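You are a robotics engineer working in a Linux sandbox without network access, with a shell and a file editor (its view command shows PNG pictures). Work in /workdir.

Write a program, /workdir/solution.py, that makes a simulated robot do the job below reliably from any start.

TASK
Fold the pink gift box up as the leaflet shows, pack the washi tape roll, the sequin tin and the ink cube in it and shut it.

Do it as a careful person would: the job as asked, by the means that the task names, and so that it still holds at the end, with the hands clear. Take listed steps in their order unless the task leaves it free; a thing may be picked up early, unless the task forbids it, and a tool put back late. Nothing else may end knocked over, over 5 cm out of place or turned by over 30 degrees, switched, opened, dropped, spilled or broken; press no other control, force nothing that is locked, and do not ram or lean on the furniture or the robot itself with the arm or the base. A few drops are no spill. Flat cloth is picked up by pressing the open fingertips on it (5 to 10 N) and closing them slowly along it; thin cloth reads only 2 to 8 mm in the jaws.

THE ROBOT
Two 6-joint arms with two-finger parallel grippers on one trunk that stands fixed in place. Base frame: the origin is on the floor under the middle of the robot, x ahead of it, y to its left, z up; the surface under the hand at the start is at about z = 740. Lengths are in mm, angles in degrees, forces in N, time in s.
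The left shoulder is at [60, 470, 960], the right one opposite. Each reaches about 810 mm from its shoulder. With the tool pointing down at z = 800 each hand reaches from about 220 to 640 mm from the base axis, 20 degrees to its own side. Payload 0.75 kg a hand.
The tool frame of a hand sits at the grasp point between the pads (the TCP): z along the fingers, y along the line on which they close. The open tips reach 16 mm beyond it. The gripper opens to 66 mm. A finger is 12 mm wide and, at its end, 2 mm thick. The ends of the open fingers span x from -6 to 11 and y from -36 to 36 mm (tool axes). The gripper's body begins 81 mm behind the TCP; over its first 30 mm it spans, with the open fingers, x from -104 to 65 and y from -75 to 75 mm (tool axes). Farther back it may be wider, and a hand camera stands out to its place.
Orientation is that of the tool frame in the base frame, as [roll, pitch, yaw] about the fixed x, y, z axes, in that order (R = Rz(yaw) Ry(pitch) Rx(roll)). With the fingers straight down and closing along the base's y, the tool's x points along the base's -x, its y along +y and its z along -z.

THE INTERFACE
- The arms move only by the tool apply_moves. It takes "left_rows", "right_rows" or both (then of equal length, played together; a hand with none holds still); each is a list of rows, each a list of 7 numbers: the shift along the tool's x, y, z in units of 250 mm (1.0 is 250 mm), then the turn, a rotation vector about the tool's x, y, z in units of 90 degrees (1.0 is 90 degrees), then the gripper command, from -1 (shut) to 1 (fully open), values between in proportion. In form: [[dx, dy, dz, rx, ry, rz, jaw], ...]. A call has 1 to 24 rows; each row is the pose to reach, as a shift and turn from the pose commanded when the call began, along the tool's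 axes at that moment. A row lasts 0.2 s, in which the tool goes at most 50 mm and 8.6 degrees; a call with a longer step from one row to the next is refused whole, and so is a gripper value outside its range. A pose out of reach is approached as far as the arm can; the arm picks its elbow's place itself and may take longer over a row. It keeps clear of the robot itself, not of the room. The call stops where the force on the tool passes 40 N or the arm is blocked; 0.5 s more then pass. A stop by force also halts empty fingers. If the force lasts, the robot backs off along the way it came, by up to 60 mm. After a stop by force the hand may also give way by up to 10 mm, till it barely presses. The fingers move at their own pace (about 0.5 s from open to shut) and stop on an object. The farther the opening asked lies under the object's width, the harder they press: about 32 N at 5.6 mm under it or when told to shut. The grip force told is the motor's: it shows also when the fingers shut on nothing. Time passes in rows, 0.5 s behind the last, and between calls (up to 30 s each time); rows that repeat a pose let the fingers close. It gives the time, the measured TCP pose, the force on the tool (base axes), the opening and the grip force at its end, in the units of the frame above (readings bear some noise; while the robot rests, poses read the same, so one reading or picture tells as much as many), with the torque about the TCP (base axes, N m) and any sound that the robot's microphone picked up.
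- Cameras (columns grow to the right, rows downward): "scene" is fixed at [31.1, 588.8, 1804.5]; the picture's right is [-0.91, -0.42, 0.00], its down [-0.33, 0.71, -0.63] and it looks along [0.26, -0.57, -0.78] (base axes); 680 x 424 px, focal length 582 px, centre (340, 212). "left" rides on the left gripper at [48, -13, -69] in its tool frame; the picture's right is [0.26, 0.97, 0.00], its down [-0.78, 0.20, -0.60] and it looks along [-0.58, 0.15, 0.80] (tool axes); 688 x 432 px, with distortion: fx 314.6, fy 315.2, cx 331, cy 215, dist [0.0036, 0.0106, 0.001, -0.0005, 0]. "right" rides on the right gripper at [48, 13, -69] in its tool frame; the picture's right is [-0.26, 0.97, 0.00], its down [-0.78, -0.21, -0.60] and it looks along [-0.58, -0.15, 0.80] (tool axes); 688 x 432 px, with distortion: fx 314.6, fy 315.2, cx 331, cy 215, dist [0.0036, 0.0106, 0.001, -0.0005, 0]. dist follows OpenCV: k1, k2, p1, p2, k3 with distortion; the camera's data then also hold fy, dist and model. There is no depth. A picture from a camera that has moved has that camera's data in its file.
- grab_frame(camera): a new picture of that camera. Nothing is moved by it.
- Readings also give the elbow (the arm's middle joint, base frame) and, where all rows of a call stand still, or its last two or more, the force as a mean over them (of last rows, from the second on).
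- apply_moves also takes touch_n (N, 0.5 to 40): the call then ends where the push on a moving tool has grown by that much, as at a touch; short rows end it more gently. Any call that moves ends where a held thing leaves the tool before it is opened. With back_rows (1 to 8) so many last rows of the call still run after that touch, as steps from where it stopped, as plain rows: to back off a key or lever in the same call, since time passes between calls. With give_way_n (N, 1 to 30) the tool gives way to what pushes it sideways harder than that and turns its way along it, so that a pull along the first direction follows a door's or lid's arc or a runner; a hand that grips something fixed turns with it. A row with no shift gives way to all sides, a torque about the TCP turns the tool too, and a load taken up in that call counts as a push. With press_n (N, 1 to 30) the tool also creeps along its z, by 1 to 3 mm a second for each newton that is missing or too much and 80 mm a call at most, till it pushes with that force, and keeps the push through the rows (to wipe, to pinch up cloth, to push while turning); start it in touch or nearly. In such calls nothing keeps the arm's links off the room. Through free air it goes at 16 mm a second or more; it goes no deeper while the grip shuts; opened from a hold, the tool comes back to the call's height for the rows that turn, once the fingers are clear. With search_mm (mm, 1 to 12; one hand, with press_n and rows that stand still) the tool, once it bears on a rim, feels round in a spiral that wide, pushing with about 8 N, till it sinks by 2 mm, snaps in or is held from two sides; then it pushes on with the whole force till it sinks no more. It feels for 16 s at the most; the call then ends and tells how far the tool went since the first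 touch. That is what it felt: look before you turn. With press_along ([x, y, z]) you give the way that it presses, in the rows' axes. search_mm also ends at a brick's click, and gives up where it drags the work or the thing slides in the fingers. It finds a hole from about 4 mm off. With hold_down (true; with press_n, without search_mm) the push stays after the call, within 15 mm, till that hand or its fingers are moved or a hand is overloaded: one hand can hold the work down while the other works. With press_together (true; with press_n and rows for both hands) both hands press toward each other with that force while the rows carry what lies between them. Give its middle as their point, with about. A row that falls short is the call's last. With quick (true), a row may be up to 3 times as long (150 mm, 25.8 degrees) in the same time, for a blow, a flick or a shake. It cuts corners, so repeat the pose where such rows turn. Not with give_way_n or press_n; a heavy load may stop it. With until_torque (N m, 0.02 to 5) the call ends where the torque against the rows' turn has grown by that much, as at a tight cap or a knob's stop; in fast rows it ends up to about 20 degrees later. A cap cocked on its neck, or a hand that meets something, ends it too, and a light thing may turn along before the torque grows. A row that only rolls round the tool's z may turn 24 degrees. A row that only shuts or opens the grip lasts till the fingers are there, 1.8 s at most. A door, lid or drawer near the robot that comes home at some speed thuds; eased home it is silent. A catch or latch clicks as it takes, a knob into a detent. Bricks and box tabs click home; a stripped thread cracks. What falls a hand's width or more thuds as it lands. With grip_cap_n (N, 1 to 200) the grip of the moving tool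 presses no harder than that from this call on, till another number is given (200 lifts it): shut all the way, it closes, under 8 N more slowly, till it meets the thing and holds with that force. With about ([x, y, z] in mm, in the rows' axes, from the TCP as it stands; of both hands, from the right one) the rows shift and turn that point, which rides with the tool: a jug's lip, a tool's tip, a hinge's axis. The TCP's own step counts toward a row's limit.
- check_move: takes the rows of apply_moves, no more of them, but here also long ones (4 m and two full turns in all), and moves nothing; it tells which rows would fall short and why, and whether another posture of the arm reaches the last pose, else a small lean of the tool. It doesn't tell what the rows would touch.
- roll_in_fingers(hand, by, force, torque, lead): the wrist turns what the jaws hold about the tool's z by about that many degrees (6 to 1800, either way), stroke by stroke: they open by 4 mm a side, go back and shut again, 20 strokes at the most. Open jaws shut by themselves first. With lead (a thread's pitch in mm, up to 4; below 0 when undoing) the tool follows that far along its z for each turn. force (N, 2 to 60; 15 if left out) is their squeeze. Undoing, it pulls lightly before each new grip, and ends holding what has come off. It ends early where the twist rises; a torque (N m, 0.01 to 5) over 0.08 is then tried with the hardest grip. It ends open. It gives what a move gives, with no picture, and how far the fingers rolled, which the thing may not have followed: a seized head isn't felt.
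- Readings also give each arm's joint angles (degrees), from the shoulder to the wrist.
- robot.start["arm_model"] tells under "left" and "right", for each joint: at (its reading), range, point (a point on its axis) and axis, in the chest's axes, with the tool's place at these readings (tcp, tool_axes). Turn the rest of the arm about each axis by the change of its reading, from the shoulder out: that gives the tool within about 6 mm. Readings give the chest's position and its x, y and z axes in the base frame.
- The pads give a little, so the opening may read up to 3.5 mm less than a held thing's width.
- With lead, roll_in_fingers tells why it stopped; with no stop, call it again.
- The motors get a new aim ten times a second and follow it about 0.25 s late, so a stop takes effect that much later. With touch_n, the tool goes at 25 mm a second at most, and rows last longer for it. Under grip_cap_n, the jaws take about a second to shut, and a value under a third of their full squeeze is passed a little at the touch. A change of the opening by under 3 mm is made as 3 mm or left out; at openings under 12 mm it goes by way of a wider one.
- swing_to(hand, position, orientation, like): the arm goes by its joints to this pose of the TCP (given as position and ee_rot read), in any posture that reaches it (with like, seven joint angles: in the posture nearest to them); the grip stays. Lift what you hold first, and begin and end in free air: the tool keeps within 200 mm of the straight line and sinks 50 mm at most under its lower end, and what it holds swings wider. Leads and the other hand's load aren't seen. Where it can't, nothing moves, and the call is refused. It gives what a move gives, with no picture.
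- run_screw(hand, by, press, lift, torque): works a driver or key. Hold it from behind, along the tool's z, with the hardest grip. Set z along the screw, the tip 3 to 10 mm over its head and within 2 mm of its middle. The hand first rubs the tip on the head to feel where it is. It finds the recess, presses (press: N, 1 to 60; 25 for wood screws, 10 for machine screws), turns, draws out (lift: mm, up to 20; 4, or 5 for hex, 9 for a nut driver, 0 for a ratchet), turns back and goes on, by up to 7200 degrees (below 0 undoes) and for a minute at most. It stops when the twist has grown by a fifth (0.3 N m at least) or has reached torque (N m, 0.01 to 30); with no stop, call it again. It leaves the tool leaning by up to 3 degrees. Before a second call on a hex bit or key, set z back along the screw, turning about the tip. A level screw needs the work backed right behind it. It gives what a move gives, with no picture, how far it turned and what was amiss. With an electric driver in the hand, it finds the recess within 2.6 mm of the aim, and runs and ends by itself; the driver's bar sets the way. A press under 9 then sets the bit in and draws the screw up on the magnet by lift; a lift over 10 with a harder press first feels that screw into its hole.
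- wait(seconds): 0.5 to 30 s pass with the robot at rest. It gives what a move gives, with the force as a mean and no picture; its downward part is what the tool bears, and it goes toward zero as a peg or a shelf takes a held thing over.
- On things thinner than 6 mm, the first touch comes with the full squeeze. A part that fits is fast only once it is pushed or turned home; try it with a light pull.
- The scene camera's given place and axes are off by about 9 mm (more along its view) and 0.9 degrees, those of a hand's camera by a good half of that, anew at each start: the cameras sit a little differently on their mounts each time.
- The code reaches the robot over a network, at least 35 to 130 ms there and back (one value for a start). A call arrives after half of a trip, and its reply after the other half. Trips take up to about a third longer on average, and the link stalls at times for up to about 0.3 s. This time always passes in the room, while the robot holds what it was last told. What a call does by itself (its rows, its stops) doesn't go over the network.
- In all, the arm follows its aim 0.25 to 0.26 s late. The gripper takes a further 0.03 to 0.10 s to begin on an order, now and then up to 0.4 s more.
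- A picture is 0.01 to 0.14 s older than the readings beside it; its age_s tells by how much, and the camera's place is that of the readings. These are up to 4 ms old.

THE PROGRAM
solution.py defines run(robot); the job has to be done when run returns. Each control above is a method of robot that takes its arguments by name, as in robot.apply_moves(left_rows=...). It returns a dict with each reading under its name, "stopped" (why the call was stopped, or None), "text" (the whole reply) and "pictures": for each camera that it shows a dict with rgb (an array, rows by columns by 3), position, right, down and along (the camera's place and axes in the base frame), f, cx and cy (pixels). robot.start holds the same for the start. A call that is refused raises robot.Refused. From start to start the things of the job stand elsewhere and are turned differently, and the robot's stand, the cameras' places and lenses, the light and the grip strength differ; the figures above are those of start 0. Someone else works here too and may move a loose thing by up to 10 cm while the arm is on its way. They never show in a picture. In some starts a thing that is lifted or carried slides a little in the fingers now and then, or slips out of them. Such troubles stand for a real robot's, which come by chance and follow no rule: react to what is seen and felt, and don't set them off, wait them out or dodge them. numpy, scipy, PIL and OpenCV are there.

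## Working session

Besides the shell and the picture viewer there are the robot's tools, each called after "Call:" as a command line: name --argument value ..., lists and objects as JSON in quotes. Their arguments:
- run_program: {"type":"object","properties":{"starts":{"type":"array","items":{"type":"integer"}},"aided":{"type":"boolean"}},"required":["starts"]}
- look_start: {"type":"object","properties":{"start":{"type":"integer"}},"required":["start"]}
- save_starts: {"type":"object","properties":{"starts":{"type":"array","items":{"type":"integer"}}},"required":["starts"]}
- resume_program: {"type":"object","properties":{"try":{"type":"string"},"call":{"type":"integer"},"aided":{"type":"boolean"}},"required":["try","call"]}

Start 0 reads:
clock: 0.0
left_position: [286.9, -4.2, 943.8]
left_ee_rot: [179.1, -0.5, 179.6]
left_contact_force: [0.6, 0.8, 0.0]
left_wrist_torque: [0.02, 0.0, 0.01]
left_opening: 66.1
left_grip_force: 0.1
left_joint angles: [64.4, 37.5, 0.0, 55.9, 0.1, 87.6, 63.9]
left_elbow: [159.0, 263.0, 1162.0]
right_position: [420.8, -418.3, 1053.6]
right_ee_rot: [-179.9, -0.8, -179.9]
right_contact_force: [0.4, -1.0, 0.3]
right_wrist_torque: [0.03, -0.01, 0.0]
right_opening: 66.1
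right_grip_force: 0.2
right_joint angles: [8.1, 1.5, 0.0, 89.4, 0.1, 89.9, 8.0]
right_elbow: [127.0, -459.9, 1257.9]
chest position: [-0.1, 0.1, 960.2]
chest axes: [[1.0, 0.0, 0.0], [0.0, 1.0, 0.0], [0.0, 0.0, 1.0]]
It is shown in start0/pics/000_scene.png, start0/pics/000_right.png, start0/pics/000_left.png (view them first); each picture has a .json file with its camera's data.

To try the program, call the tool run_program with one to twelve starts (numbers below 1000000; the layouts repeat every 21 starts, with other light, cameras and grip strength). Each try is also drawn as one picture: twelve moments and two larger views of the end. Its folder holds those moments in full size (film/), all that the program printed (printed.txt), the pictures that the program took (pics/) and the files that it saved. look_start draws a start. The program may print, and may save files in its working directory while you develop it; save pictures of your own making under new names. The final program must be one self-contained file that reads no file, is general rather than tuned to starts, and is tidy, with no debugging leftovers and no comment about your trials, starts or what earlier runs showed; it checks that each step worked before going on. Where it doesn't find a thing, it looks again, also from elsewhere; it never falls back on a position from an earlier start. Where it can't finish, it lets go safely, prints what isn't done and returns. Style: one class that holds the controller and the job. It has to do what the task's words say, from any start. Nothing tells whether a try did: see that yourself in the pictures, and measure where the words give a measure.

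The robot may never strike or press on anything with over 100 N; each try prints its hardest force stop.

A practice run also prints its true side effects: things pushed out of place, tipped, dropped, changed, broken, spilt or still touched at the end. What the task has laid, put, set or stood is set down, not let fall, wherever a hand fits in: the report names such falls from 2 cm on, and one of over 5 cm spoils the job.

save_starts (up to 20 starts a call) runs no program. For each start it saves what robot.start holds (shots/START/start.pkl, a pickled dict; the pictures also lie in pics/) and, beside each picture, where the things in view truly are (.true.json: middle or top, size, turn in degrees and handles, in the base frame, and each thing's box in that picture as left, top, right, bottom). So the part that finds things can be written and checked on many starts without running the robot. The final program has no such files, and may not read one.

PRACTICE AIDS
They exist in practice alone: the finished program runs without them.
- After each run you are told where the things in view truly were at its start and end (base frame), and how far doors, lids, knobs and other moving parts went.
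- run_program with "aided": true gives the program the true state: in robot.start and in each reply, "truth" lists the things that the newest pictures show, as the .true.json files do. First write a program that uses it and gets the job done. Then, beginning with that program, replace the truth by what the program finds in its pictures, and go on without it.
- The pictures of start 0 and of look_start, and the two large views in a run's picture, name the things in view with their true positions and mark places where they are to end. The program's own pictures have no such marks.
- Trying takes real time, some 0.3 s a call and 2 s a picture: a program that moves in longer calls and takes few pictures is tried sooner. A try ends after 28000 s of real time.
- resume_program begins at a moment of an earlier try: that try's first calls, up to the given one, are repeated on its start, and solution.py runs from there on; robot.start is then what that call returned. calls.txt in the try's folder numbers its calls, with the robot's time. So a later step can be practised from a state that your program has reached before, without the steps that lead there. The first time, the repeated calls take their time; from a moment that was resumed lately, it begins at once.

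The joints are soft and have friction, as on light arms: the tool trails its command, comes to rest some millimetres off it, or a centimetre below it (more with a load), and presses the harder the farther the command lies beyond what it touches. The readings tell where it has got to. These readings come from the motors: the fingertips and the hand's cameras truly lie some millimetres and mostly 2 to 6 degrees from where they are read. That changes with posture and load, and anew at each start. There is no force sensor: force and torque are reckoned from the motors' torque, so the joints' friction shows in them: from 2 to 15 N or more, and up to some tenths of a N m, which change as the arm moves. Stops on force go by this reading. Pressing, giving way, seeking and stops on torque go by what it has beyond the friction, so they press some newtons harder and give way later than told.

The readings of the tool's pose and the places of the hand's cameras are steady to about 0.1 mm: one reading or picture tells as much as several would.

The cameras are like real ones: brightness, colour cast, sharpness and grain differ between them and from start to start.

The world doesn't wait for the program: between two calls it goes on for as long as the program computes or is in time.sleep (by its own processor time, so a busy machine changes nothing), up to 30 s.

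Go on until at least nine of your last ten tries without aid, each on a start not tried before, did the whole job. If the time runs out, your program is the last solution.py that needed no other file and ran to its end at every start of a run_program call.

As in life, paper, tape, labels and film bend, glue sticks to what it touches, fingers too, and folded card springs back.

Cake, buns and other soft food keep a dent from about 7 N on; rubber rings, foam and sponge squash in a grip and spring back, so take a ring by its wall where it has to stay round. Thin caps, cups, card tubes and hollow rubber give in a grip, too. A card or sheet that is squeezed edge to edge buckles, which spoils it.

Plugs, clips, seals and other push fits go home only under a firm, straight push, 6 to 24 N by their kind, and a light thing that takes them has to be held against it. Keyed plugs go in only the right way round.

```bash
cd /workdir; ls -laR . | head -50; cat start0/pics/*.json; nproc; free -g; python3 --version
```

```text
.:
total 16
drwxr-xr-x  4 agent agent 4096 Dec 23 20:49 .
drwxr-xr-x 22 root  root  4096 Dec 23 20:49 ..
drwxr-xr-x  2 agent agent 4096 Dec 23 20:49 pics
drwxr-xr-x  3 agent agent 4096 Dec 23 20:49 start0

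./pics:
total 8
drwxr-xr-x 2 agent agent 4096 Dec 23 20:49 .
drwxr-xr-x 4 agent agent 4096 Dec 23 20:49 ..

./start0:
total 12
drwxr-xr-x 3 agent agent 4096 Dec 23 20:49 .
drwxr-xr-x 4 agent agent 4096 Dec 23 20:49 ..
drwxr-xr-x 2 agent agent 4096 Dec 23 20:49 pics

./start0/pics:
total 1188
drwxr-xr-x 2 agent agent   4096 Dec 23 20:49 .
drwxr-xr-x 3 agent agent   4096 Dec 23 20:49 ..
-rw-r--r-- 1 agent agent    272 Jan  1  1970 000_left.json
-rw-r--r-- 1 agent agent 374786 Jan  1  1970 000_left.png
-rw-r--r-- 1 agent agent    276 Jan  1  1970 000_right.json
-rw-r--r-- 1 agent agent 363505 Jan  1  1970 000_right.png
-rw-r--r-- 1 agent agent    194 Jan  1  1970 000_scene.json
-rw-r--r-- 1 agent agent 453826 Jan  1  1970 000_scene.png
{"position": [239.6, -17.0, 1014.3], "right": [-0.2472, 0.9689, 0.0166], "down": [0.7835, 0.1898, 0.5916], "along": [0.5701, 0.1592, -0.806], "f": 314.6, "cx": 331.0, "cy": 215.0, "fy": 315.2, "dist": [0.0036, 0.0106, 0.001, -0.0005, 0], "model": "radial", "age_s": 0.029}{"position": [374.0, -405.0, 1123.4], "right": [0.2553, 0.9669, -0.0063], "down": [0.7857, -0.2036, 0.5842], "along": [0.5636, -0.1542, -0.8115], "f": 314.6, "cx": 331.0, "cy": 215.0, "fy": 315.2, "dist": [0.0036, 0.0106, 0.001, -0.0005, 0], "model": "radial", "age_s": 0.032}{"position": [31.1, 588.8, 1804.5], "right": [-0.9087, -0.4175, 0.0], "down": [-0.3259, 0.7093, -0.6251], "along": [0.261, -0.568, -0.7806], "f": 582.5, "cx": 340.0, "cy": 212.0, "age_s": 0.049}2
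               total        used        free      shared  buff/cache   available
Mem:               3           0           3           0           0           3
Swap:              0           0           0
Python 3.13.15
```

View /workdir/start0/pics/000_scene.png

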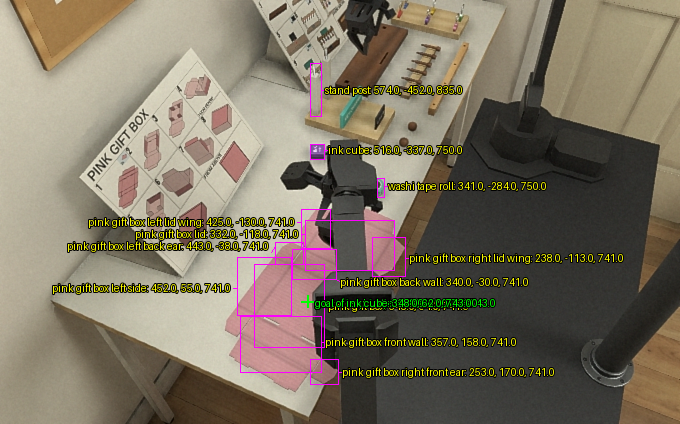

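View /workdir/start0/pics/000_left.png

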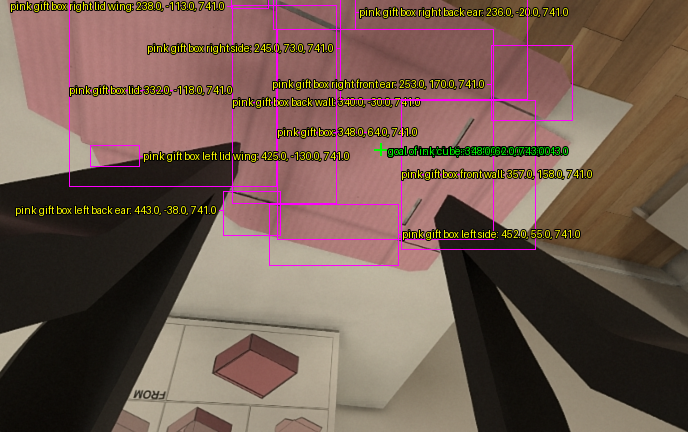

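View /workdir/start0/pics/000_right.png

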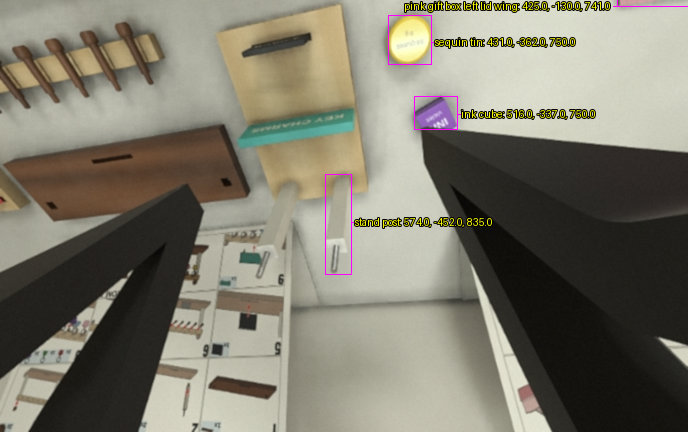

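Call:
save_starts --starts '[0,1,2,3,4,5,6,7,8,9,10,11,12,13,14,15,16,17,18,19]'

```text
shots/0: start.pkl, pics/000_scene.true.json, pics/000_right.true.json, pics/000_left.true.json
shots/1: start.pkl, pics/000_scene.true.json, pics/000_right.true.json, pics/000_left.true.json
shots/2: start.pkl, pics/000_scene.true.json, pics/000_right.true.json, pics/000_left.true.json
shots/3: start.pkl, pics/000_scene.true.json, pics/000_right.true.json, pics/000_left.true.json
shots/4: start.pkl, pics/000_scene.true.json, pics/000_right.true.json, pics/000_left.true.json
shots/5: start.pkl, pics/000_scene.true.json, pics/000_right.true.json, pics/000_left.true.json
shots/6: start.pkl, pics/000_scene.true.json, pics/000_right.true.json, pics/000_left.true.json
shots/7: start.pkl, pics/000_scene.true.json, pics/000_right.true.json, pics/000_left.true.json
shots/8: start.pkl, pics/000_scene.true.json, pics/000_right.true.json, pics/000_left.true.json
shots/9: start.pkl, pics/000_scene.true.json, pics/000_right.true.json, pics/000_left.true.json
shots/10: start.pkl, pics/000_scene.true.json, pics/000_right.true.json, pics/000_left.true.json
shots/11: start.pkl, pics/000_scene.true.json, pics/000_right.true.json, pics/000_left.true.json
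shots/12: start.pkl, pics/000_scene.true.json, pics/000_right.true.json, pics/000_left.true.json
shots/13: start.pkl, pics/000_scene.true.json, pics/000_right.true.json, pics/000_left.true.json
shots/14: start.pkl, pics/000_scene.true.json, pics/000_right.true.json, pics/000_left.true.json
shots/15: start.pkl, pics/000_scene.true.json, pics/000_right.true.json, pics/000_left.true.json
shots/16: start.pkl, pics/000_scene.true.json, pics/000_right.true.json, pics/000_left.true.json
shots/17: start.pkl, pics/000_scene.true.json, pics/000_right.true.json, pics/000_left.true.json
shots/18: start.pkl, pics/000_scene.true.json, pics/000_right.true.json, pics/000_left.true.json
shots/19: start.pkl, pics/000_scene.true.json, pics/000_right.true.json, pics/000_left.true.json
```

```bash
cd /workdir; ls shots/0 shots/0/pics; python3 -c "
import json
d=json.load(open('shots/0/pics/000_scene.true.json'))
print(type(d))
for t in (d if isinstance(d,list) else d.get('things',d)): print(t)
"
python3 -c "
import pickle
d=pickle.load(open('shots/0/start.pkl','rb'))
for k,v in d.items():
    if k=='pictures':
        for c,p in v.items(): print(c,{a:(b.shape if hasattr(b,'shape') else b) for a,b in p.items()})
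    else: print(k,':',v)
"; pip list 2>/dev/null
```

```text
shots/0:
pics
start.pkl

shots/0/pics:
000_left.json
000_left.png
000_left.true.json
000_right.json
000_right.png
000_right.true.json
000_scene.json
000_scene.png
000_scene.true.json
<class 'dict'>
{'name': 'pink gift box', 'centre': [348.0, 64.0, 741.0], 'size': [163.0, 143.0, 3.0], 'yaw': 175.0, 'tilt': 0, 'foot_top_z': [740.0, 743.0], 'box': [254, 264, 324, 347]}
{'name': 'washi tape roll', 'centre': [341.0, -284.0, 750.0], 'size': [49.0, 49.0, 20.0], 'yaw': -90.0, 'tilt': 0, 'foot_top_z': [740.0, 760.0], 'box': [377, 178, 384, 197]}
{'name': 'pink gift box inside', 'top': [348.0, 62.0, 743.0], 'size': [136.0, 106.0], 'yaw': 175.0}
{'name': 'sequin tin', 'centre': [431.0, -362.0, 750.0], 'size': [42.0, 42.0, 20.0], 'yaw': -90.0, 'tilt': 0, 'foot_top_z': [740.0, 760.0]}
{'name': 'ink cube', 'centre': [516.0, -337.0, 750.0], 'size': [35.0, 35.0, 20.0], 'yaw': -66.0, 'tilt': 0, 'foot_top_z': [740.0, 760.0], 'box': [310, 144, 324, 159]}
{'name': 'pink gift box right back ear', 'centre': [236.0, -20.0, 741.0], 'handles': [[239.0, -39.0, 741.0]], 'moves': 'turns', 'axis': [-1.0, 0.09, 0.0], 'pivot': [238.0, 6.0, 741.0], 'now': 0.0, 'shut_open': [90.0, 0.0]}
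{'name': 'pink gift box back wall', 'centre': [340.0, -30.0, 741.0], 'moves': 'turns', 'axis': [-1.0, 0.09, 0.0], 'pivot': [342.0, -7.0, 741.0], 'now': -0.0, 'shut_open': [90.0, 0.0], 'box': [292, 249, 336, 279]}
{'name': 'pink gift box right side', 'centre': [245.0, 73.0, 741.0], 'moves': 'turns', 'axis': [0.09, 1.0, 0.0], 'pivot': [267.0, 71.0, 741.0], 'now': -0.0, 'shut_open': [90.0, 0.0]}
{'name': 'pink gift box right lid wing', 'centre': [238.0, -113.0, 741.0], 'handles': [[225.0, -122.0, 741.0]], 'moves': 'turns', 'axis': [0.09, 1.0, 0.0], 'pivot': [255.0, -112.0, 741.0], 'now': 0.0, 'shut_open': [90.0, 0.0], 'box': [372, 237, 405, 276]}
{'name': 'pink gift box lid', 'centre': [332.0, -118.0, 741.0], 'moves': 'turns', 'axis': [-1.0, 0.09, 0.0], 'pivot': [338.0, -52.0, 741.0], 'now': -0.0, 'shut_open': [90.0, 0.0], 'box': [305, 220, 394, 270]}
{'name': 'pink gift box left back ear', 'centre': [443.0, -38.0, 741.0], 'handles': [[433.0, -57.0, 741.0]], 'moves': 'turns', 'axis': [-1.0, 0.09, 0.0], 'pivot': [447.0, -13.0, 741.0], 'now': 0.0, 'shut_open': [90.0, 0.0], 'box': [275, 242, 303, 264]}
{'name': 'pink gift box front wall', 'centre': [357.0, 158.0, 741.0], 'moves': 'turns', 'axis': [1.0, -0.09, 0.0], 'pivot': [355.0, 135.0, 741.0], 'now': -0.0, 'shut_open': [90.0, 0.0], 'box': [240, 316, 321, 372]}
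{'name': 'pink gift box left side', 'centre': [452.0, 55.0, 741.0], 'moves': 'turns', 'axis': [-0.09, -1.0, 0.0], 'pivot': [429.0, 57.0, 741.0], 'now': 0.0, 'shut_open': [90.0, 0.0], 'box': [237, 257, 291, 315]}
{'name': 'pink gift box right front ear', 'centre': [253.0, 170.0, 741.0], 'handles': [[260.0, 192.0, 741.0]], 'moves': 'turns', 'axis': [1.0, -0.09, 0.0], 'pivot': [250.0, 141.0, 741.0], 'now': -0.0, 'shut_open': [90.0, 0.0], 'box': [310, 359, 338, 384]}
{'name': 'pink gift box left lid wing', 'centre': [425.0, -130.0, 741.0], 'handles': [[436.0, -141.0, 741.0]], 'moves': 'turns', 'axis': [-0.09, -1.0, 0.0], 'pivot': [409.0, -125.0, 741.0], 'now': 0.0, 'shut_open': [90.0, 0.0], 'box': [301, 209, 330, 248]}
{'name': 'stand post', 'centre': [574.0, -452.0, 835.0], 'size': [18.0, 18.0, 174.0], 'yaw': -90.0, 'tilt': 0, 'foot_top_z': [747.0, 922.0], 'box': [310, 63, 321, 116]}
stopped : None
text : clock: 0.0
left_position: [286.9, -4.2, 943.8]
left_ee_rot: [179.1, -0.5, 179.6]
left_contact_force: [0.6, 0.8, 0.0]
left_wrist_torque: [0.02, 0.0, 0.01]
left_opening: 66.1
left_grip_force: 0.1
left_joint angles: [64.4, 37.5, 0.0, 55.9, 0.1, 87.6, 63.9]
left_elbow: [159.0, 263.0, 1162.0]
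right_position: [420.8, -418.3, 1053.6]
right_ee_rot: [-179.9, -0.8, -179.9]
right_contact_force: [0.4, -1.0, 0.3]
right_wrist_torque: [0.03, -0.01, 0.0]
right_opening: 66.1
right_grip_force: 0.2
right_joint angles: [8.1, 1.5, 0.0, 89.4, 0.1, 89.9, 8.0]
right_elbow: [127.0, -459.9, 1257.9]
chest position: [-0.1, 0.1, 960.2]
chest axes: [[1.0, 0.0, 0.0], [0.0, 1.0, 0.0], [0.0, 0.0, 1.0]]
clock : 0.0
left_position : [286.9, -4.2, 943.8]
left_ee_rot : [179.1, -0.5, 179.6]
left_contact_force : [0.6, 0.8, 0.0]
left_wrist_torque : [0.02, 0.0, 0.01]
left_opening : 66.1
left_grip_force : 0.1
left_joint angles : [64.4, 37.5, 0.0, 55.9, 0.1, 87.6, 63.9]
left_elbow : [159.0, 263.0, 1162.0]
right_position : [420.8, -418.3, 1053.6]
right_ee_rot : [-179.9, -0.8, -179.9]
right_contact_force : [0.4, -1.0, 0.3]
right_wrist_torque : [0.03, -0.01, 0.0]
right_opening : 66.1
right_grip_force : 0.2
right_joint angles : [8.1, 1.5, 0.0, 89.4, 0.1, 89.9, 8.0]
right_elbow : [127.0, -459.9, 1257.9]
chest position : [-0.1, 0.1, 960.2]
chest axes : [[1.0, 0.0, 0.0], [0.0, 1.0, 0.0], [0.0, 0.0, 1.0]]
scene {'position': (3,), 'right': (3,), 'down': (3,), 'along': (3,), 'f': 582.5, 'cx': 340.0, 'cy': 212.0, 'age_s': 0.049, 'rgb': (424, 680, 3)}
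right {'position': (3,), 'right': (3,), 'down': (3,), 'along': (3,), 'f': 314.6, 'cx': 331.0, 'cy': 215.0, 'fy': 315.2, 'dist': (5,), 'model': 'radial', 'age_s': 0.032, 'rgb': (432, 688, 3)}
left {'position': (3,), 'right': (3,), 'down': (3,), 'along': (3,), 'f': 314.6, 'cx': 331.0, 'cy': 215.0, 'fy': 315.2, 'dist': (5,), 'model': 'radial', 'age_s': 0.029, 'rgb': (432, 688, 3)}
arm_model : {'left': {'at': [64.41, 37.52, 0.0, 55.95, 0.08, 87.57, 63.92], 'range': [[-175.0, 175.0], [-104.0, 70.0], [0.0, 0.0], [2.0, 178.0], [-175.0, 175.0], [-105.0, 126.0], [-175.0, 175.0]], 'point': [[60.0, 470.0, -48.0], [60.0, 470.0, 0.0], [60.0, 470.0, 0.0], [159.3, 262.6, 201.7], [245.5, 82.5, 189.6], [288.6, -7.5, 183.5], [287.7, -5.8, 78.8]], 'axis': [[0.0, 0.0, -1.0], [0.9019, 0.4319, 0.0], [0.0, 0.0, 0.0], [0.9019, 0.4319, 0.0], [-0.4311, 0.9003, 0.0605], [0.9019, 0.4319, -0.0014], [0.009, -0.0157, 0.9998]], 'slides': [False, False, False, False, False, False, False], 'tcp': [286.9, -4.3, -16.2], 'tool_axes': [[-0.9999, 0.0076, 0.0084], [0.0078, 0.9998, 0.0157], [-0.0082, 0.0157, -0.9998]]}, 'right': {'at': [8.12, 1.52, 0.0, 89.45, 0.07, 89.91, 7.96], 'range': [[-175.0, 175.0], [-104.0, 70.0], [0.0, 0.0], [2.0, 178.0], [-175.0, 175.0], [-105.0, 126.0], [-175.0, 175.0]], 'point': [[60.0, -470.0, -48.1], [60.0, -470.0, 0.0], [60.0, -470.0, 0.0], [126.8, -460.5, 298.3], [324.8, -432.2, 294.9], [423.8, -418.1, 293.2], [422.2, -418.2, 188.5]], 'axis': [[0.0, 0.0, 1.0], [-0.1413, 0.99, 0.0], [0.0, 0.0, 0.0], [-0.1413, 0.99, 0.0], [0.9898, 0.1412, -0.0169], [-0.1412, 0.99, 0.0012], [-0.0154, -0.001, -0.9999]], 'slides': [False, False, False, False, False, False, False], 'tcp': [420.8, -418.3, 93.5], 'tool_axes': [[-0.9999, -0.002, 0.0146], [-0.002, 1.0, -0.0009], [-0.0146, -0.001, -0.9999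]]}}
```

```bash
cd /workdir; mkdir -p v; python3 -c "
from PIL import Image
ims=[Image.open(f'shots/{i}/pics/000_scene.png') for i in range(12)]
W=Image.new('RGB',(680*3,424*4))
for i,m in enumerate(ims): W.paste(m,((i%3)*680,(i//3)*424))
W.save('v/a.png')
"
```

```text
(no output)
```

View /workdir/v/a.png

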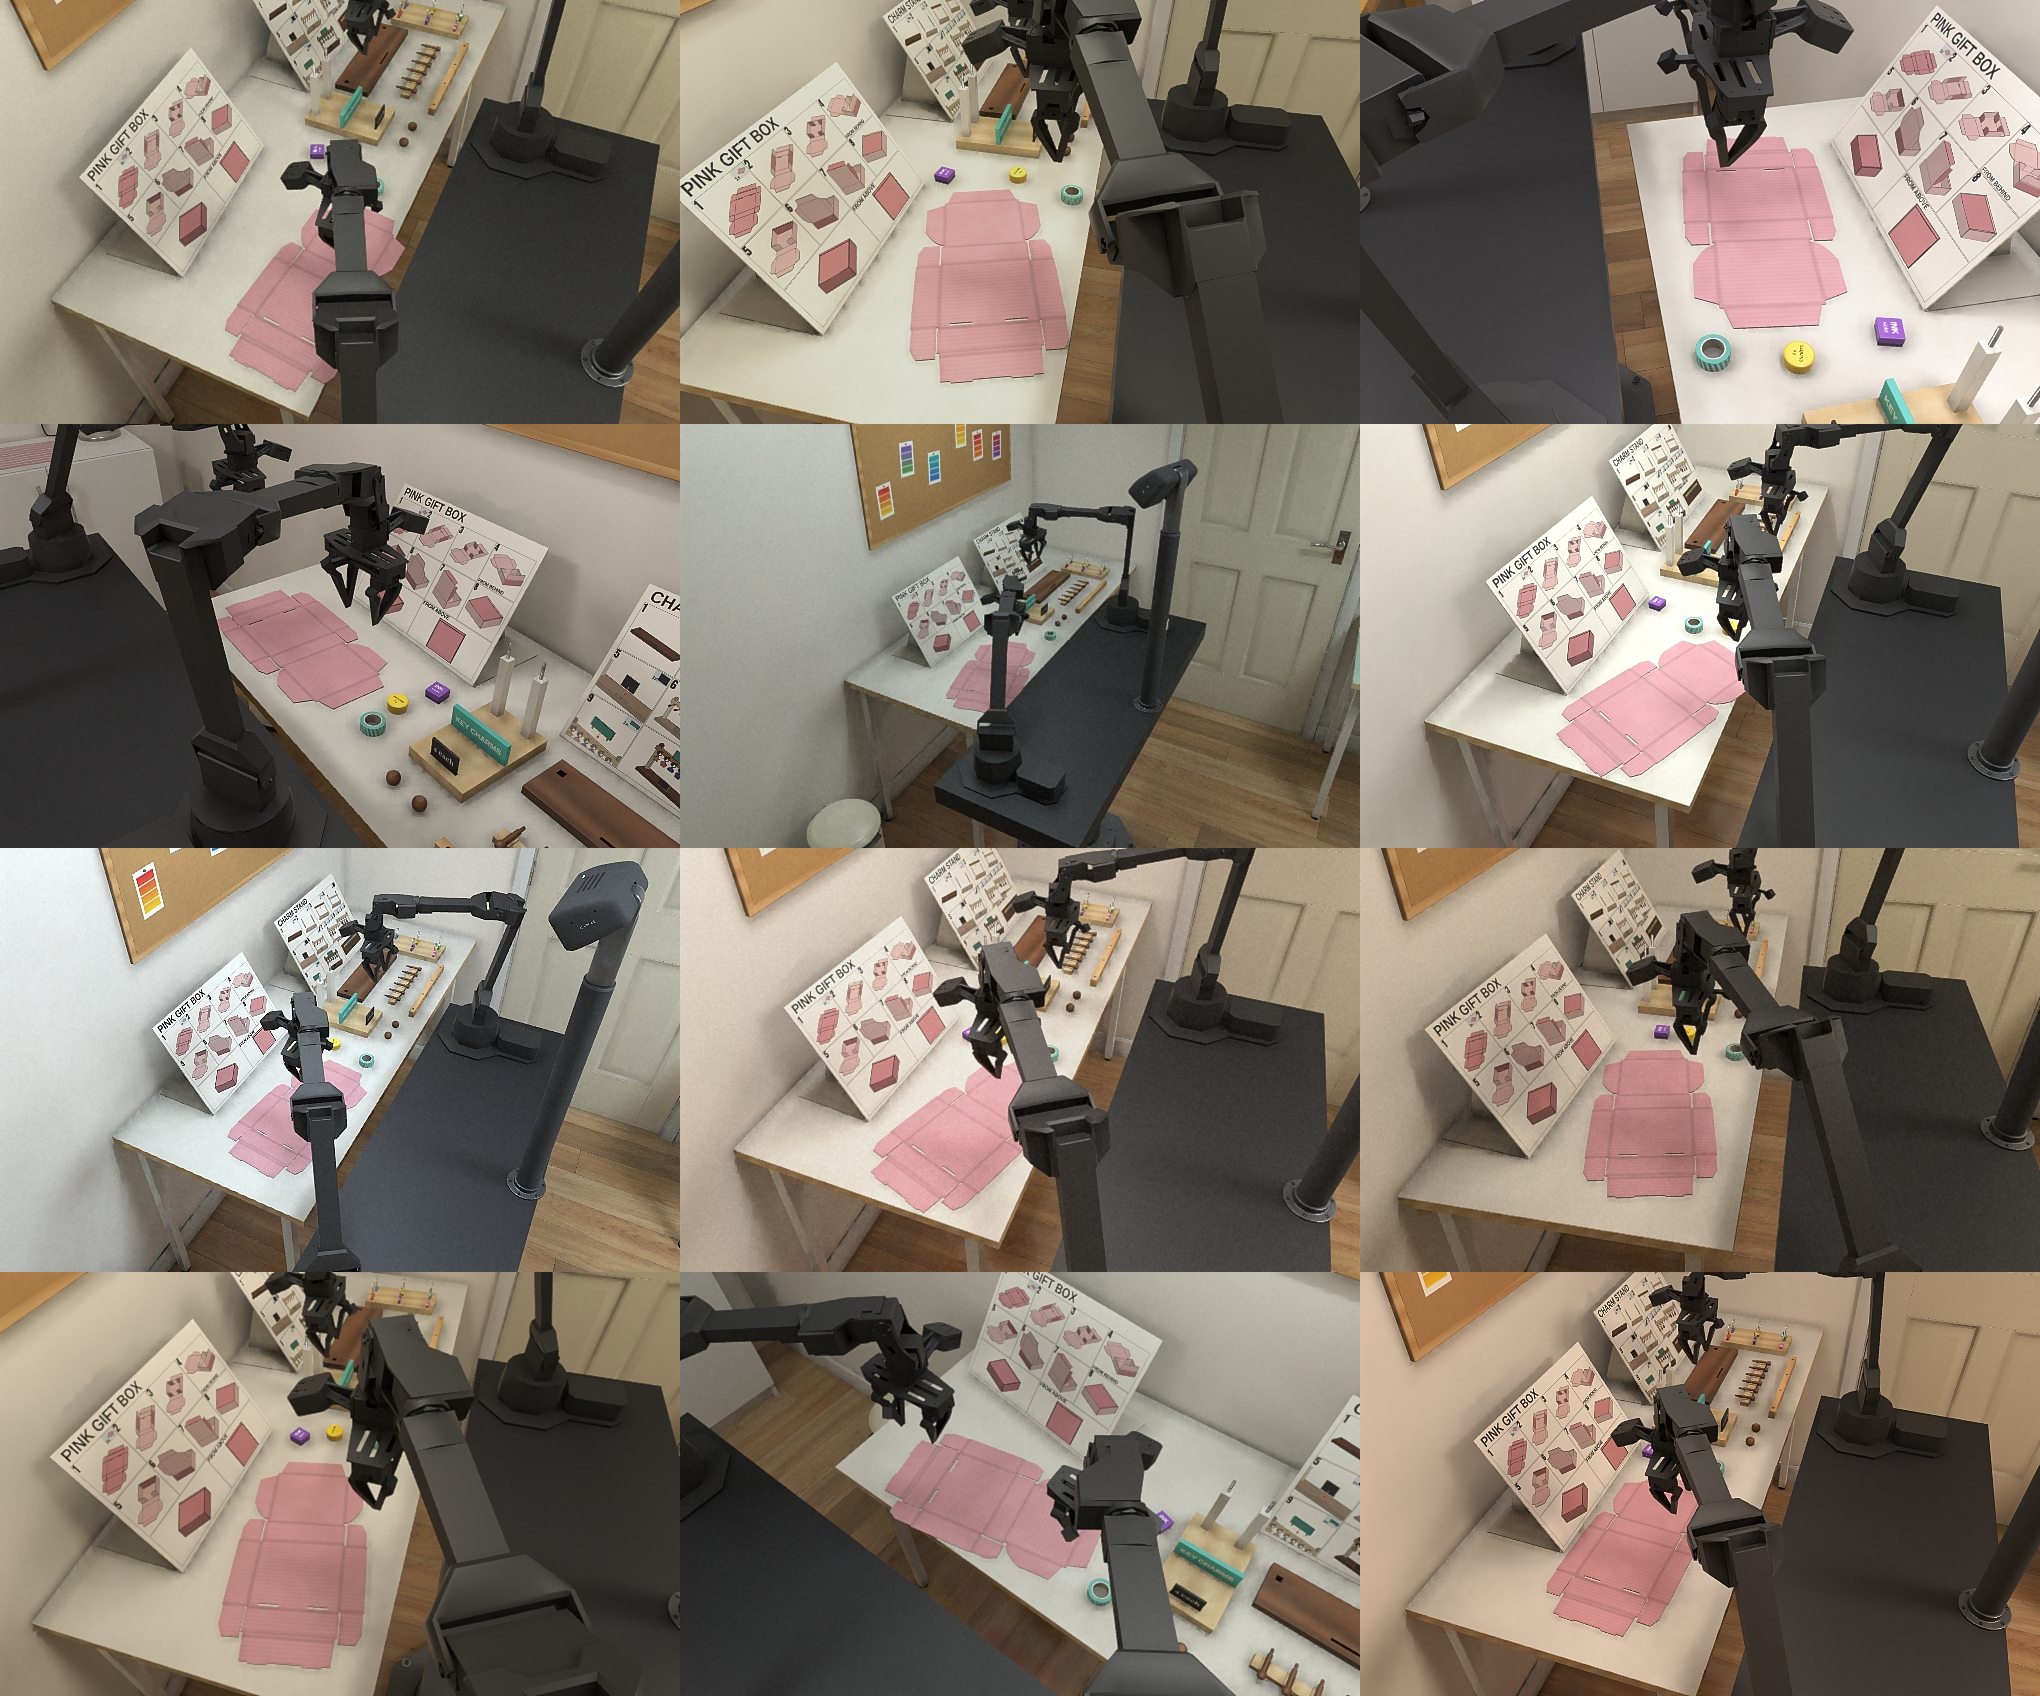

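```bash
cd /workdir; cat > tab.py <<'E'
import json,pickle,glob,numpy as np
names=set()
for i in range(20):
    T={}
    for c in ['scene','left','right']:
        d=json.load(open(f'shots/{i}/pics/000_{c}.true.json'))
        for t in d['things']: T[t['name']]=t; names.add(t['name'])
    s=pickle.load(open(f'shots/{i}/start.pkl','rb'))
    b=T['pink gift box']
    g=lambda n:(T[n]['centre'][:2],T[n]['size'][0],T[n]['size'][2]) if n in T else None
    print(i,b['centre'],b['size'],b['yaw'],g('washi tape roll'),g('sequin tin'),g('ink cube'),T.get('stand post',{}).get('centre'), s['arm_model']['left']['point'][1], s['chest position'])
print(names, d.keys())
E
python3 tab.py; python3 -c "
import json
for i in (1,2):
  d=json.load(open(f'/workdir/shots/{i}/pics/000_scene.true.json'))
  for t in d['things']: t.pop('box',0); print(t)
" | cut -c1-250 | head -24; python3 -c "import mujoco" ; python3 -c "import cv2,scipy,numpy;print(cv2.__version__,scipy.__version__,numpy.__version__)"; python3 -c "import matplotlib"
```

```text
0 [348.0, 64.0, 741.0] [163.0, 143.0, 3.0] 175.0 ([341.0, -284.0], 49.0, 20.0) ([431.0, -362.0], 42.0, 20.0) ([516.0, -337.0], 35.0, 20.0) [574.0, -452.0, 835.0] [60.0, 470.0, 0.0] [-0.1, 0.1, 960.2]
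1 [397.0, 3.0, 741.0] [163.0, 143.0, 3.0] -162.0 ([291.0, -288.0], 49.0, 20.0) ([419.0, -334.0], 42.0, 20.0) ([579.0, -297.0], 35.0, 20.0) [574.0, -522.0, 835.0] [60.0, 470.0, 0.0] [0.2, 0.1, 960.1]
2 [444.0, 2.0, 741.0] [163.0, 143.0, 3.0] 171.0 ([302.0, -311.0], 49.0, 20.0) ([412.0, -341.0], 42.0, 20.0) ([547.0, -327.0], 35.0, 20.0) None [60.0, 470.0, 0.0] [0.0, -0.0, 959.8]
3 [416.0, 35.0, 741.0] [163.0, 143.0, 3.0] 179.0 ([380.0, -333.0], 49.0, 20.0) ([453.0, -317.0], 42.0, 20.0) ([537.0, -336.0], 35.0, 20.0) [574.0, -452.0, 835.0] [60.0, 470.0, 0.0] [0.1, 0.1, 960.0]
4 [366.0, 27.0, 741.0] [163.0, 143.0, 3.0] -166.0 ([313.0, -355.0], 49.0, 20.0) ([474.0, -352.0], 42.0, 20.0) ([545.0, -274.0], 35.0, 20.0) None [60.0, 470.0, 0.0] [-0.1, -0.1, 960.0]
5 [474.0, 34.0, 741.0] [163.0, 143.0, 3.0] 155.0 ([469.0, -280.0], 49.0, 20.0) ([380.0, -301.0], 42.0, 20.0) ([592.0, -332.0], 35.0, 20.0) None [60.0, 470.0, 0.0] [-0.1, 0.2, 960.0]
6 [429.0, 17.0, 741.0] [163.0, 143.0, 3.0] 173.0 ([342.0, -314.0], 49.0, 20.0) ([467.0, -339.0], 42.0, 20.0) ([536.0, -327.0], 35.0, 20.0) None [60.0, 470.0, 0.0] [0.0, 0.1, 960.0]
7 [470.0, 31.0, 741.0] [163.0, 143.0, 3.0] 162.0 ([372.0, -304.0], 49.0, 20.0) ([507.0, -318.0], 42.0, 20.0) ([581.0, -301.0], 35.0, 20.0) [624.0, -502.0, 835.0] [60.0, 470.0, 0.0] [-0.0, 0.0, 959.8]
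8 [443.0, 19.0, 741.0] [163.0, 143.0, 3.0] -167.0 ([314.0, -280.0], 49.0, 20.0) ([443.0, -335.0], 42.0, 20.0) ([506.0, -331.0], 35.0, 20.0) None [60.0, 470.0, 0.0] [0.0, 0.0, 959.9]
9 [429.0, 49.0, 741.0] [163.0, 143.0, 3.0] -168.0 None ([471.0, -330.0], 42.0, 20.0) ([547.0, -297.0], 35.0, 20.0) [574.0, -522.0, 835.0] [60.0, 470.0, 0.0] [-0.1, 0.0, 960.0]
10 [421.0, 36.0, 741.0] [163.0, 143.0, 3.0] -169.0 ([388.0, -304.0], 49.0, 20.0) ([517.0, -320.0], 42.0, 20.0) ([588.0, -326.0], 35.0, 20.0) None [60.0, 470.0, 0.0] [0.0, 0.0, 960.1]
11 [479.0, 24.0, 741.0] [163.0, 143.0, 3.0] 177.0 ([385.0, -322.0], 49.0, 20.0) ([479.0, -322.0], 42.0, 20.0) ([561.0, -334.0], 35.0, 20.0) [574.0, -522.0, 835.0] [60.0, 470.0, 0.0] [0.0, 0.0, 960.1]
12 [430.0, 27.0, 741.0] [163.0, 143.0, 3.0] -179.0 ([292.0, -289.0], 49.0, 20.0) ([466.0, -363.0], 42.0, 20.0) ([534.0, -363.0], 35.0, 20.0) [574.0, -522.0, 835.0] [60.0, 470.0, 0.0] [0.1, 0.1, 959.9]
13 [448.0, 29.0, 741.0] [163.0, 143.0, 3.0] 174.0 ([319.0, -336.0], 49.0, 20.0) ([412.0, -323.0], 42.0, 20.0) ([514.0, -377.0], 35.0, 20.0) [574.0, -452.0, 835.0] [60.0, 470.0, 0.0] [-0.1, 0.1, 960.2]
14 [447.0, 39.0, 741.0] [163.0, 143.0, 3.0] 175.0 ([357.0, -304.0], 49.0, 20.0) ([533.0, -312.0], 42.0, 20.0) ([664.0, -264.0], 35.0, 20.0) [624.0, -402.0, 835.0] [60.0, 470.0, 0.0] [0.2, 0.0, 960.1]
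15 [462.0, 56.0, 741.0] [163.0, 143.0, 3.0] -180.0 ([394.0, -350.0], 49.0, 20.0) ([530.0, -359.0], 42.0, 20.0) ([456.0, -278.0], 35.0, 20.0) None [60.0, 470.0, 0.0] [0.0, 0.2, 959.9]
16 [406.0, 41.0, 741.0] [163.0, 143.0, 3.0] -179.0 ([349.0, -305.0], 49.0, 20.0) ([474.0, -301.0], 42.0, 20.0) ([422.0, -376.0], 35.0, 20.0) None [60.0, 470.0, 0.0] [-0.1, 0.1, 960.1]
17 [395.0, 48.0, 741.0] [163.0, 143.0, 3.0] 166.0 ([338.0, -304.0], 49.0, 20.0) ([417.0, -310.0], 42.0, 20.0) ([501.0, -283.0], 35.0, 20.0) [574.0, -452.0, 835.0] [60.0, 470.0, 0.0] [0.1, -0.1, 960.1]
18 [474.0, 12.0, 741.0] [163.0, 143.0, 3.0] 169.0 None ([451.0, -334.0], 42.0, 20.0) ([543.0, -317.0], 35.0, 20.0) [574.0, -452.0, 835.0] [60.0, 470.0, 0.0] [-0.1, -0.1, 960.2]
19 [443.0, 65.0, 741.0] [163.0, 143.0, 3.0] -164.0 ([380.0, -332.0], 49.0, 20.0) ([470.0, -347.0], 42.0, 20.0) ([538.0, -350.0], 35.0, 20.0) [574.0, -522.0, 835.0] [60.0, 470.0, 0.0] [-0.0, -0.0, 960.0]
{'pink gift box inside', 'pink gift box', 'header sign', 'ink cube', 'pink gift box left side', 'pink gift box right side', 'charm peg', 'pink gift box left lid wing', 'pink gift box lid', 'price board', 'pink gift box inner wall', 'pink gift box right lid wing', 'pink gift box right back ear', 'pink gift box back wall', 'pink gift box left front ear', 'pink gift box wall top', 'pink gift box right front ear', 'parts holder', 'pink gift box left back ear', 'pink gift box front wall', 'washi tape roll', 'sequin tin', 'ball nut', 'stand post', 'pink gift box lid flap'} dict_keys(['time_s', 'things'])
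{'name': 'pink gift box', 'centre': [397.0, 3.0, 741.0], 'size': [163.0, 143.0, 3.0], 'yaw': -162.0, 'tilt': 0, 'foot_top_z': [740.0, 743.0]}
{'name': 'washi tape roll', 'centre': [291.0, -288.0, 750.0], 'size': [49.0, 49.0, 20.0], 'yaw': -82.0, 'tilt': 0, 'foot_top_z': [740.0, 760.0]}
{'name': 'pink gift box inside', 'top': [398.0, 1.0, 743.0], 'size': [136.0, 106.0], 'yaw': -162.0}
{'name': 'sequin tin', 'centre': [419.0, -334.0, 750.0], 'size': [42.0, 42.0, 20.0], 'yaw': -103.0, 'tilt': 0, 'foot_top_z': [740.0, 760.0]}
{'name': 'ink cube', 'centre': [579.0, -297.0, 750.0], 'size': [35.0, 35.0, 20.0], 'yaw': -101.0, 'tilt': 0, 'foot_top_z': [740.0, 760.0]}
{'name': 'price board', 'centre': [409.0, -487.0, 777.0], 'size': [60.0, 5.0, 48.0], 'yaw': -90.0, 'tilt': 0, 'foot_top_z': [753.0, 801.0]}
{'name': 'header sign', 'centre': [489.0, -487.0, 779.0], 'size': [124.0, 10.0, 60.0], 'yaw': -90.0, 'tilt': 0, 'foot_top_z': [749.0, 809.0]}
{'name': 'stand post', 'centre': [574.0, -452.0, 835.0], 'size': [18.0, 18.0, 174.0], 'yaw': -90.0, 'tilt': 0, 'foot_top_z': [747.0, 922.0]}
{'name': 'stand post', 'centre': [574.0, -522.0, 835.0], 'size': [18.0, 18.0, 174.0], 'yaw': -90.0, 'tilt': 0, 'foot_top_z': [747.0, 922.0]}
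{'name': 'ball nut', 'centre': [329.0, -455.0, 752.0], 'size': [26.0, 26.0, 23.0], 'yaw': -90.0, 'tilt': 0, 'foot_top_z': [740.0, 763.0]}
{'name': 'parts holder', 'centre': [492.0, -487.0, 752.0], 'size': [128.0, 205.0, 24.0], 'yaw': -90.0, 'tilt': 0, 'foot_top_z': [740.0, 764.0]}
{'name': 'ball nut', 'centre': [329.0, -519.0, 752.0], 'size': [26.0, 26.0, 23.0], 'yaw': -90.0, 'tilt': 0, 'foot_top_z': [740.0, 763.0]}
{'name': 'pink gift box lid flap', 'centre': [480.0, -252.0, 741.0], 'handles': [[484.0, -262.0, 741.0]], 'moves': 'turns', 'axis': [-0.95, -0.31, 0.0], 'pivot': [475.0, -234.0, 741.0], 'now': 0.0, 'shut_open': [90.0, 0.0]}
{'name': 'charm peg', 'centre': [393.0, -646.0, 758.0], 'size': [14.0, 14.0, 60.0], 'yaw': -90.0, 'tilt': 90, 'foot_top_z': [750.0, 767.0]}
{'name': 'pink gift box right lid wing', 'centre': [366.0, -203.0, 741.0], 'handles': [[357.0, -217.0, 741.0]], 'moves': 'turns', 'axis': [-0.31, 0.95, 0.0], 'pivot': [381.0, -195.0, 741.0], 'now': 0.0, 'shut_open': [90.0, 0.0]}
{'name': 'pink gift box right side', 'centre': [298.0, -29.0, 741.0], 'moves': 'turns', 'axis': [-0.31, 0.95, 0.0], 'pivot': [320.0, -22.0, 741.0], 'now': 0.0, 'shut_open': [90.0, 0.0]}
{'name': 'pink gift box', 'centre': [444.0, 2.0, 741.0], 'size': [163.0, 143.0, 3.0], 'yaw': 171.0, 'tilt': 0, 'foot_top_z': [740.0, 743.0]}
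{'name': 'washi tape roll', 'centre': [302.0, -311.0, 750.0], 'size': [49.0, 49.0, 20.0], 'yaw': -92.0, 'tilt': 0, 'foot_top_z': [740.0, 760.0]}
{'name': 'pink gift box inside', 'top': [444.0, 0.0, 743.0], 'size': [136.0, 106.0], 'yaw': 171.0}
{'name': 'sequin tin', 'centre': [412.0, -341.0, 750.0], 'size': [42.0, 42.0, 20.0], 'yaw': -111.0, 'tilt': 0, 'foot_top_z': [740.0, 760.0]}
{'name': 'ink cube', 'centre': [547.0, -327.0, 750.0], 'size': [35.0, 35.0, 20.0], 'yaw': -106.0, 'tilt': 0, 'foot_top_z': [740.0, 760.0]}
{'name': 'pink gift box right side', 'centre': [341.0, 18.0, 741.0], 'moves': 'turns', 'axis': [0.15, 0.99, 0.0], 'pivot': [363.0, 14.0, 741.0], 'now': 0.0, 'shut_open': [90.0, 0.0]}
{'name': 'pink gift box right back ear', 'centre': [327.0, -75.0, 741.0], 'handles': [[328.0, -94.0, 741.0]], 'moves': 'turns', 'axis': [-0.99, 0.15, 0.0], 'pivot': [330.0, -50.0, 741.0], 'now': 0.0, 'shut_open': [90.0, 0.0]}
{'name': 'pink gift box right front ear', 'centre': [356.0, 113.0, 741.0], 'handles': [[363.0, 135.0, 741.0]], 'moves': 'turns', 'axis': [0.99, -0.15, 0.0], 'pivot': [351.0, 85.0, 741.0], 'now': -0.0, 'shut_open': [90.0, 0.0]}
4.12.0 1.16.1 2.3.5Traceback (most recent call last):
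  File "<string>", line 1, in <module>
    import matplotlib
ModuleNotFoundError: No module named 'matplotlib'
```

```bash
cd /workdir; python3 -c "import mujoco; print(mujoco.__version__)"; python3 -m pip list 2>/dev/null | head -30; cat > tab2.py <<'E'
import json,numpy as np,collections
acc=collections.defaultdict(lambda:collections.defaultdict(list))
for i in range(20):
    T={}
    for c in ['scene','left','right']:
        d=json.load(open(f'shots/{i}/pics/000_{c}.true.json'))
        for t in d['things']: T[t['name']]=t
    b=T['pink gift box']; c=np.array(b['centre']); a=np.radians(b['yaw']-180)
    if 'pink gift box lid' in T:
        v=np.array(T['pink gift box lid']['centre'])-c; a=np.arctan2(v[1],v[0])+np.pi/2
    R=np.array([[np.cos(a),-np.sin(a),0],[np.sin(a),np.cos(a),0],[0,0,1]])
    for n,t in T.items():
        if n.startswith('pink gift box ') and 'axis' in t:
            acc[n]['c'].append(R.T@(np.array(t['centre'])-c)); acc[n]['p'].append(R.T@(np.array(t['pivot'])-c)); acc[n]['a'].append(R.T@np.array(t['axis']))
            if 'handles' in t: acc[n]['h'].append(R.T@(np.array(t['handles'][0])-c))
            acc[n]['so'].append(t['shut_open'])
np.set_printoptions(precision=1,suppress=True)
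for n in sorted(acc): print(n[14:],len(acc[n]['c']),{k:np.mean(v,0) for k,v in acc[n].items()})
E
python3 tab2.py
```

```text
3.10.0
back wall 16 {'c': array([ -0.2, -94.3,   0. ]), 'p': array([  0.1, -71.7,   0. ]), 'a': array([-1., -0.,  0.]), 'so': array([90.,  0.])}
front wall 14 {'c': array([ 0.1, 94.3,  0. ]), 'p': array([ 0. , 71.5,  0. ]), 'a': array([1., 0., 0.]), 'so': array([90.,  0.])}
inner wall 6 {'c': array([  0.2, 145.6,   0. ]), 'p': array([  0.2, 123.3,   0. ]), 'a': array([1., 0., 0.]), 'h': array([ -0., 160.,   0.]), 'so': array([90.,  0.])}
left back ear 3 {'c': array([103.6, -93.3,   0. ]), 'p': array([104.9, -67.8,   0. ]), 'a': array([-1., -0.,  0.]), 'h': array([  94.7, -112.6,    0. ]), 'so': array([90.,  0.])}
left front ear 1 {'c': array([103.5,  97.2,   0. ]), 'p': array([104. ,  68.3,   0. ]), 'a': array([1., 0., 0.]), 'h': array([ 94.4, 119.8,   0. ]), 'so': array([90.,  0.])}
left lid wing 3 {'c': array([  93.6, -186.2,    0. ]), 'p': array([  77.1, -183.1,    0. ]), 'a': array([-0., -1.,  0.]), 'h': array([ 105.6, -196.4,    0. ]), 'so': array([90.,  0.])}
left side 5 {'c': array([104.1,   0.2,   0. ]), 'p': array([81.3,  0.2,  0. ]), 'a': array([ 0., -1.,  0.]), 'so': array([90.,  0.])}
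lid 9 {'c': array([   0. , -183.3,    0. ]), 'p': array([  -0.1, -116.6,    0. ]), 'a': array([-1.,  0.,  0.]), 'so': array([90.,  0.])}
lid flap 12 {'c': array([  -0.2, -267.9,    0. ]), 'p': array([  -0.1, -249.8,    0. ]), 'a': array([-1.,  0.,  0.]), 'h': array([  -0.1, -278.9,    0. ]), 'so': array([90.,  0.])}
right back ear 18 {'c': array([-104. ,  -93.6,    0. ]), 'p': array([-104.8,  -68.2,    0. ]), 'a': array([-1., -0.,  0.]), 'h': array([-100. , -112.6,    0. ]), 'so': array([90.,  0.])}
right front ear 19 {'c': array([-103.9,   96.8,    0. ]), 'p': array([-104.7,   68.1,    0. ]), 'a': array([1., 0., 0.]), 'h': array([-99.7, 119. ,   0. ]), 'so': array([90.,  0.])}
right lid wing 13 {'c': array([ -94.1, -186.3,    0. ]), 'p': array([ -77.1, -183.6,    0. ]), 'a': array([-0.,  1.,  0.]), 'h': array([-106. , -196.3,    0. ]), 'so': array([90.,  0.])}
right side 20 {'c': array([-104.1,   -0. ,    0. ]), 'p': array([-81.5,  -0.1,   0. ]), 'a': array([-0.,  1.,  0.]), 'so': array([90.,  0.])}
wall top 8 {'c': array([ -0. , 120.1,   0. ]), 'p': array([ -0.1, 116.8,   0. ]), 'a': array([1., 0., 0.]), 'so': array([90.,  0.])}
```

```bash
cd /workdir; python3 -c "
from PIL import Image
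ims=[Image.open(f'shots/{i}/pics/000_left.png') for i in (1,2,3,5,10,14)]
W=Image.new('RGB',(688*2,432*3))
for i,m in enumerate(ims): W.paste(m,((i%2)*688,(i//2)*432))
W.save('v/a.png')
"
```

```text
(no output)
```

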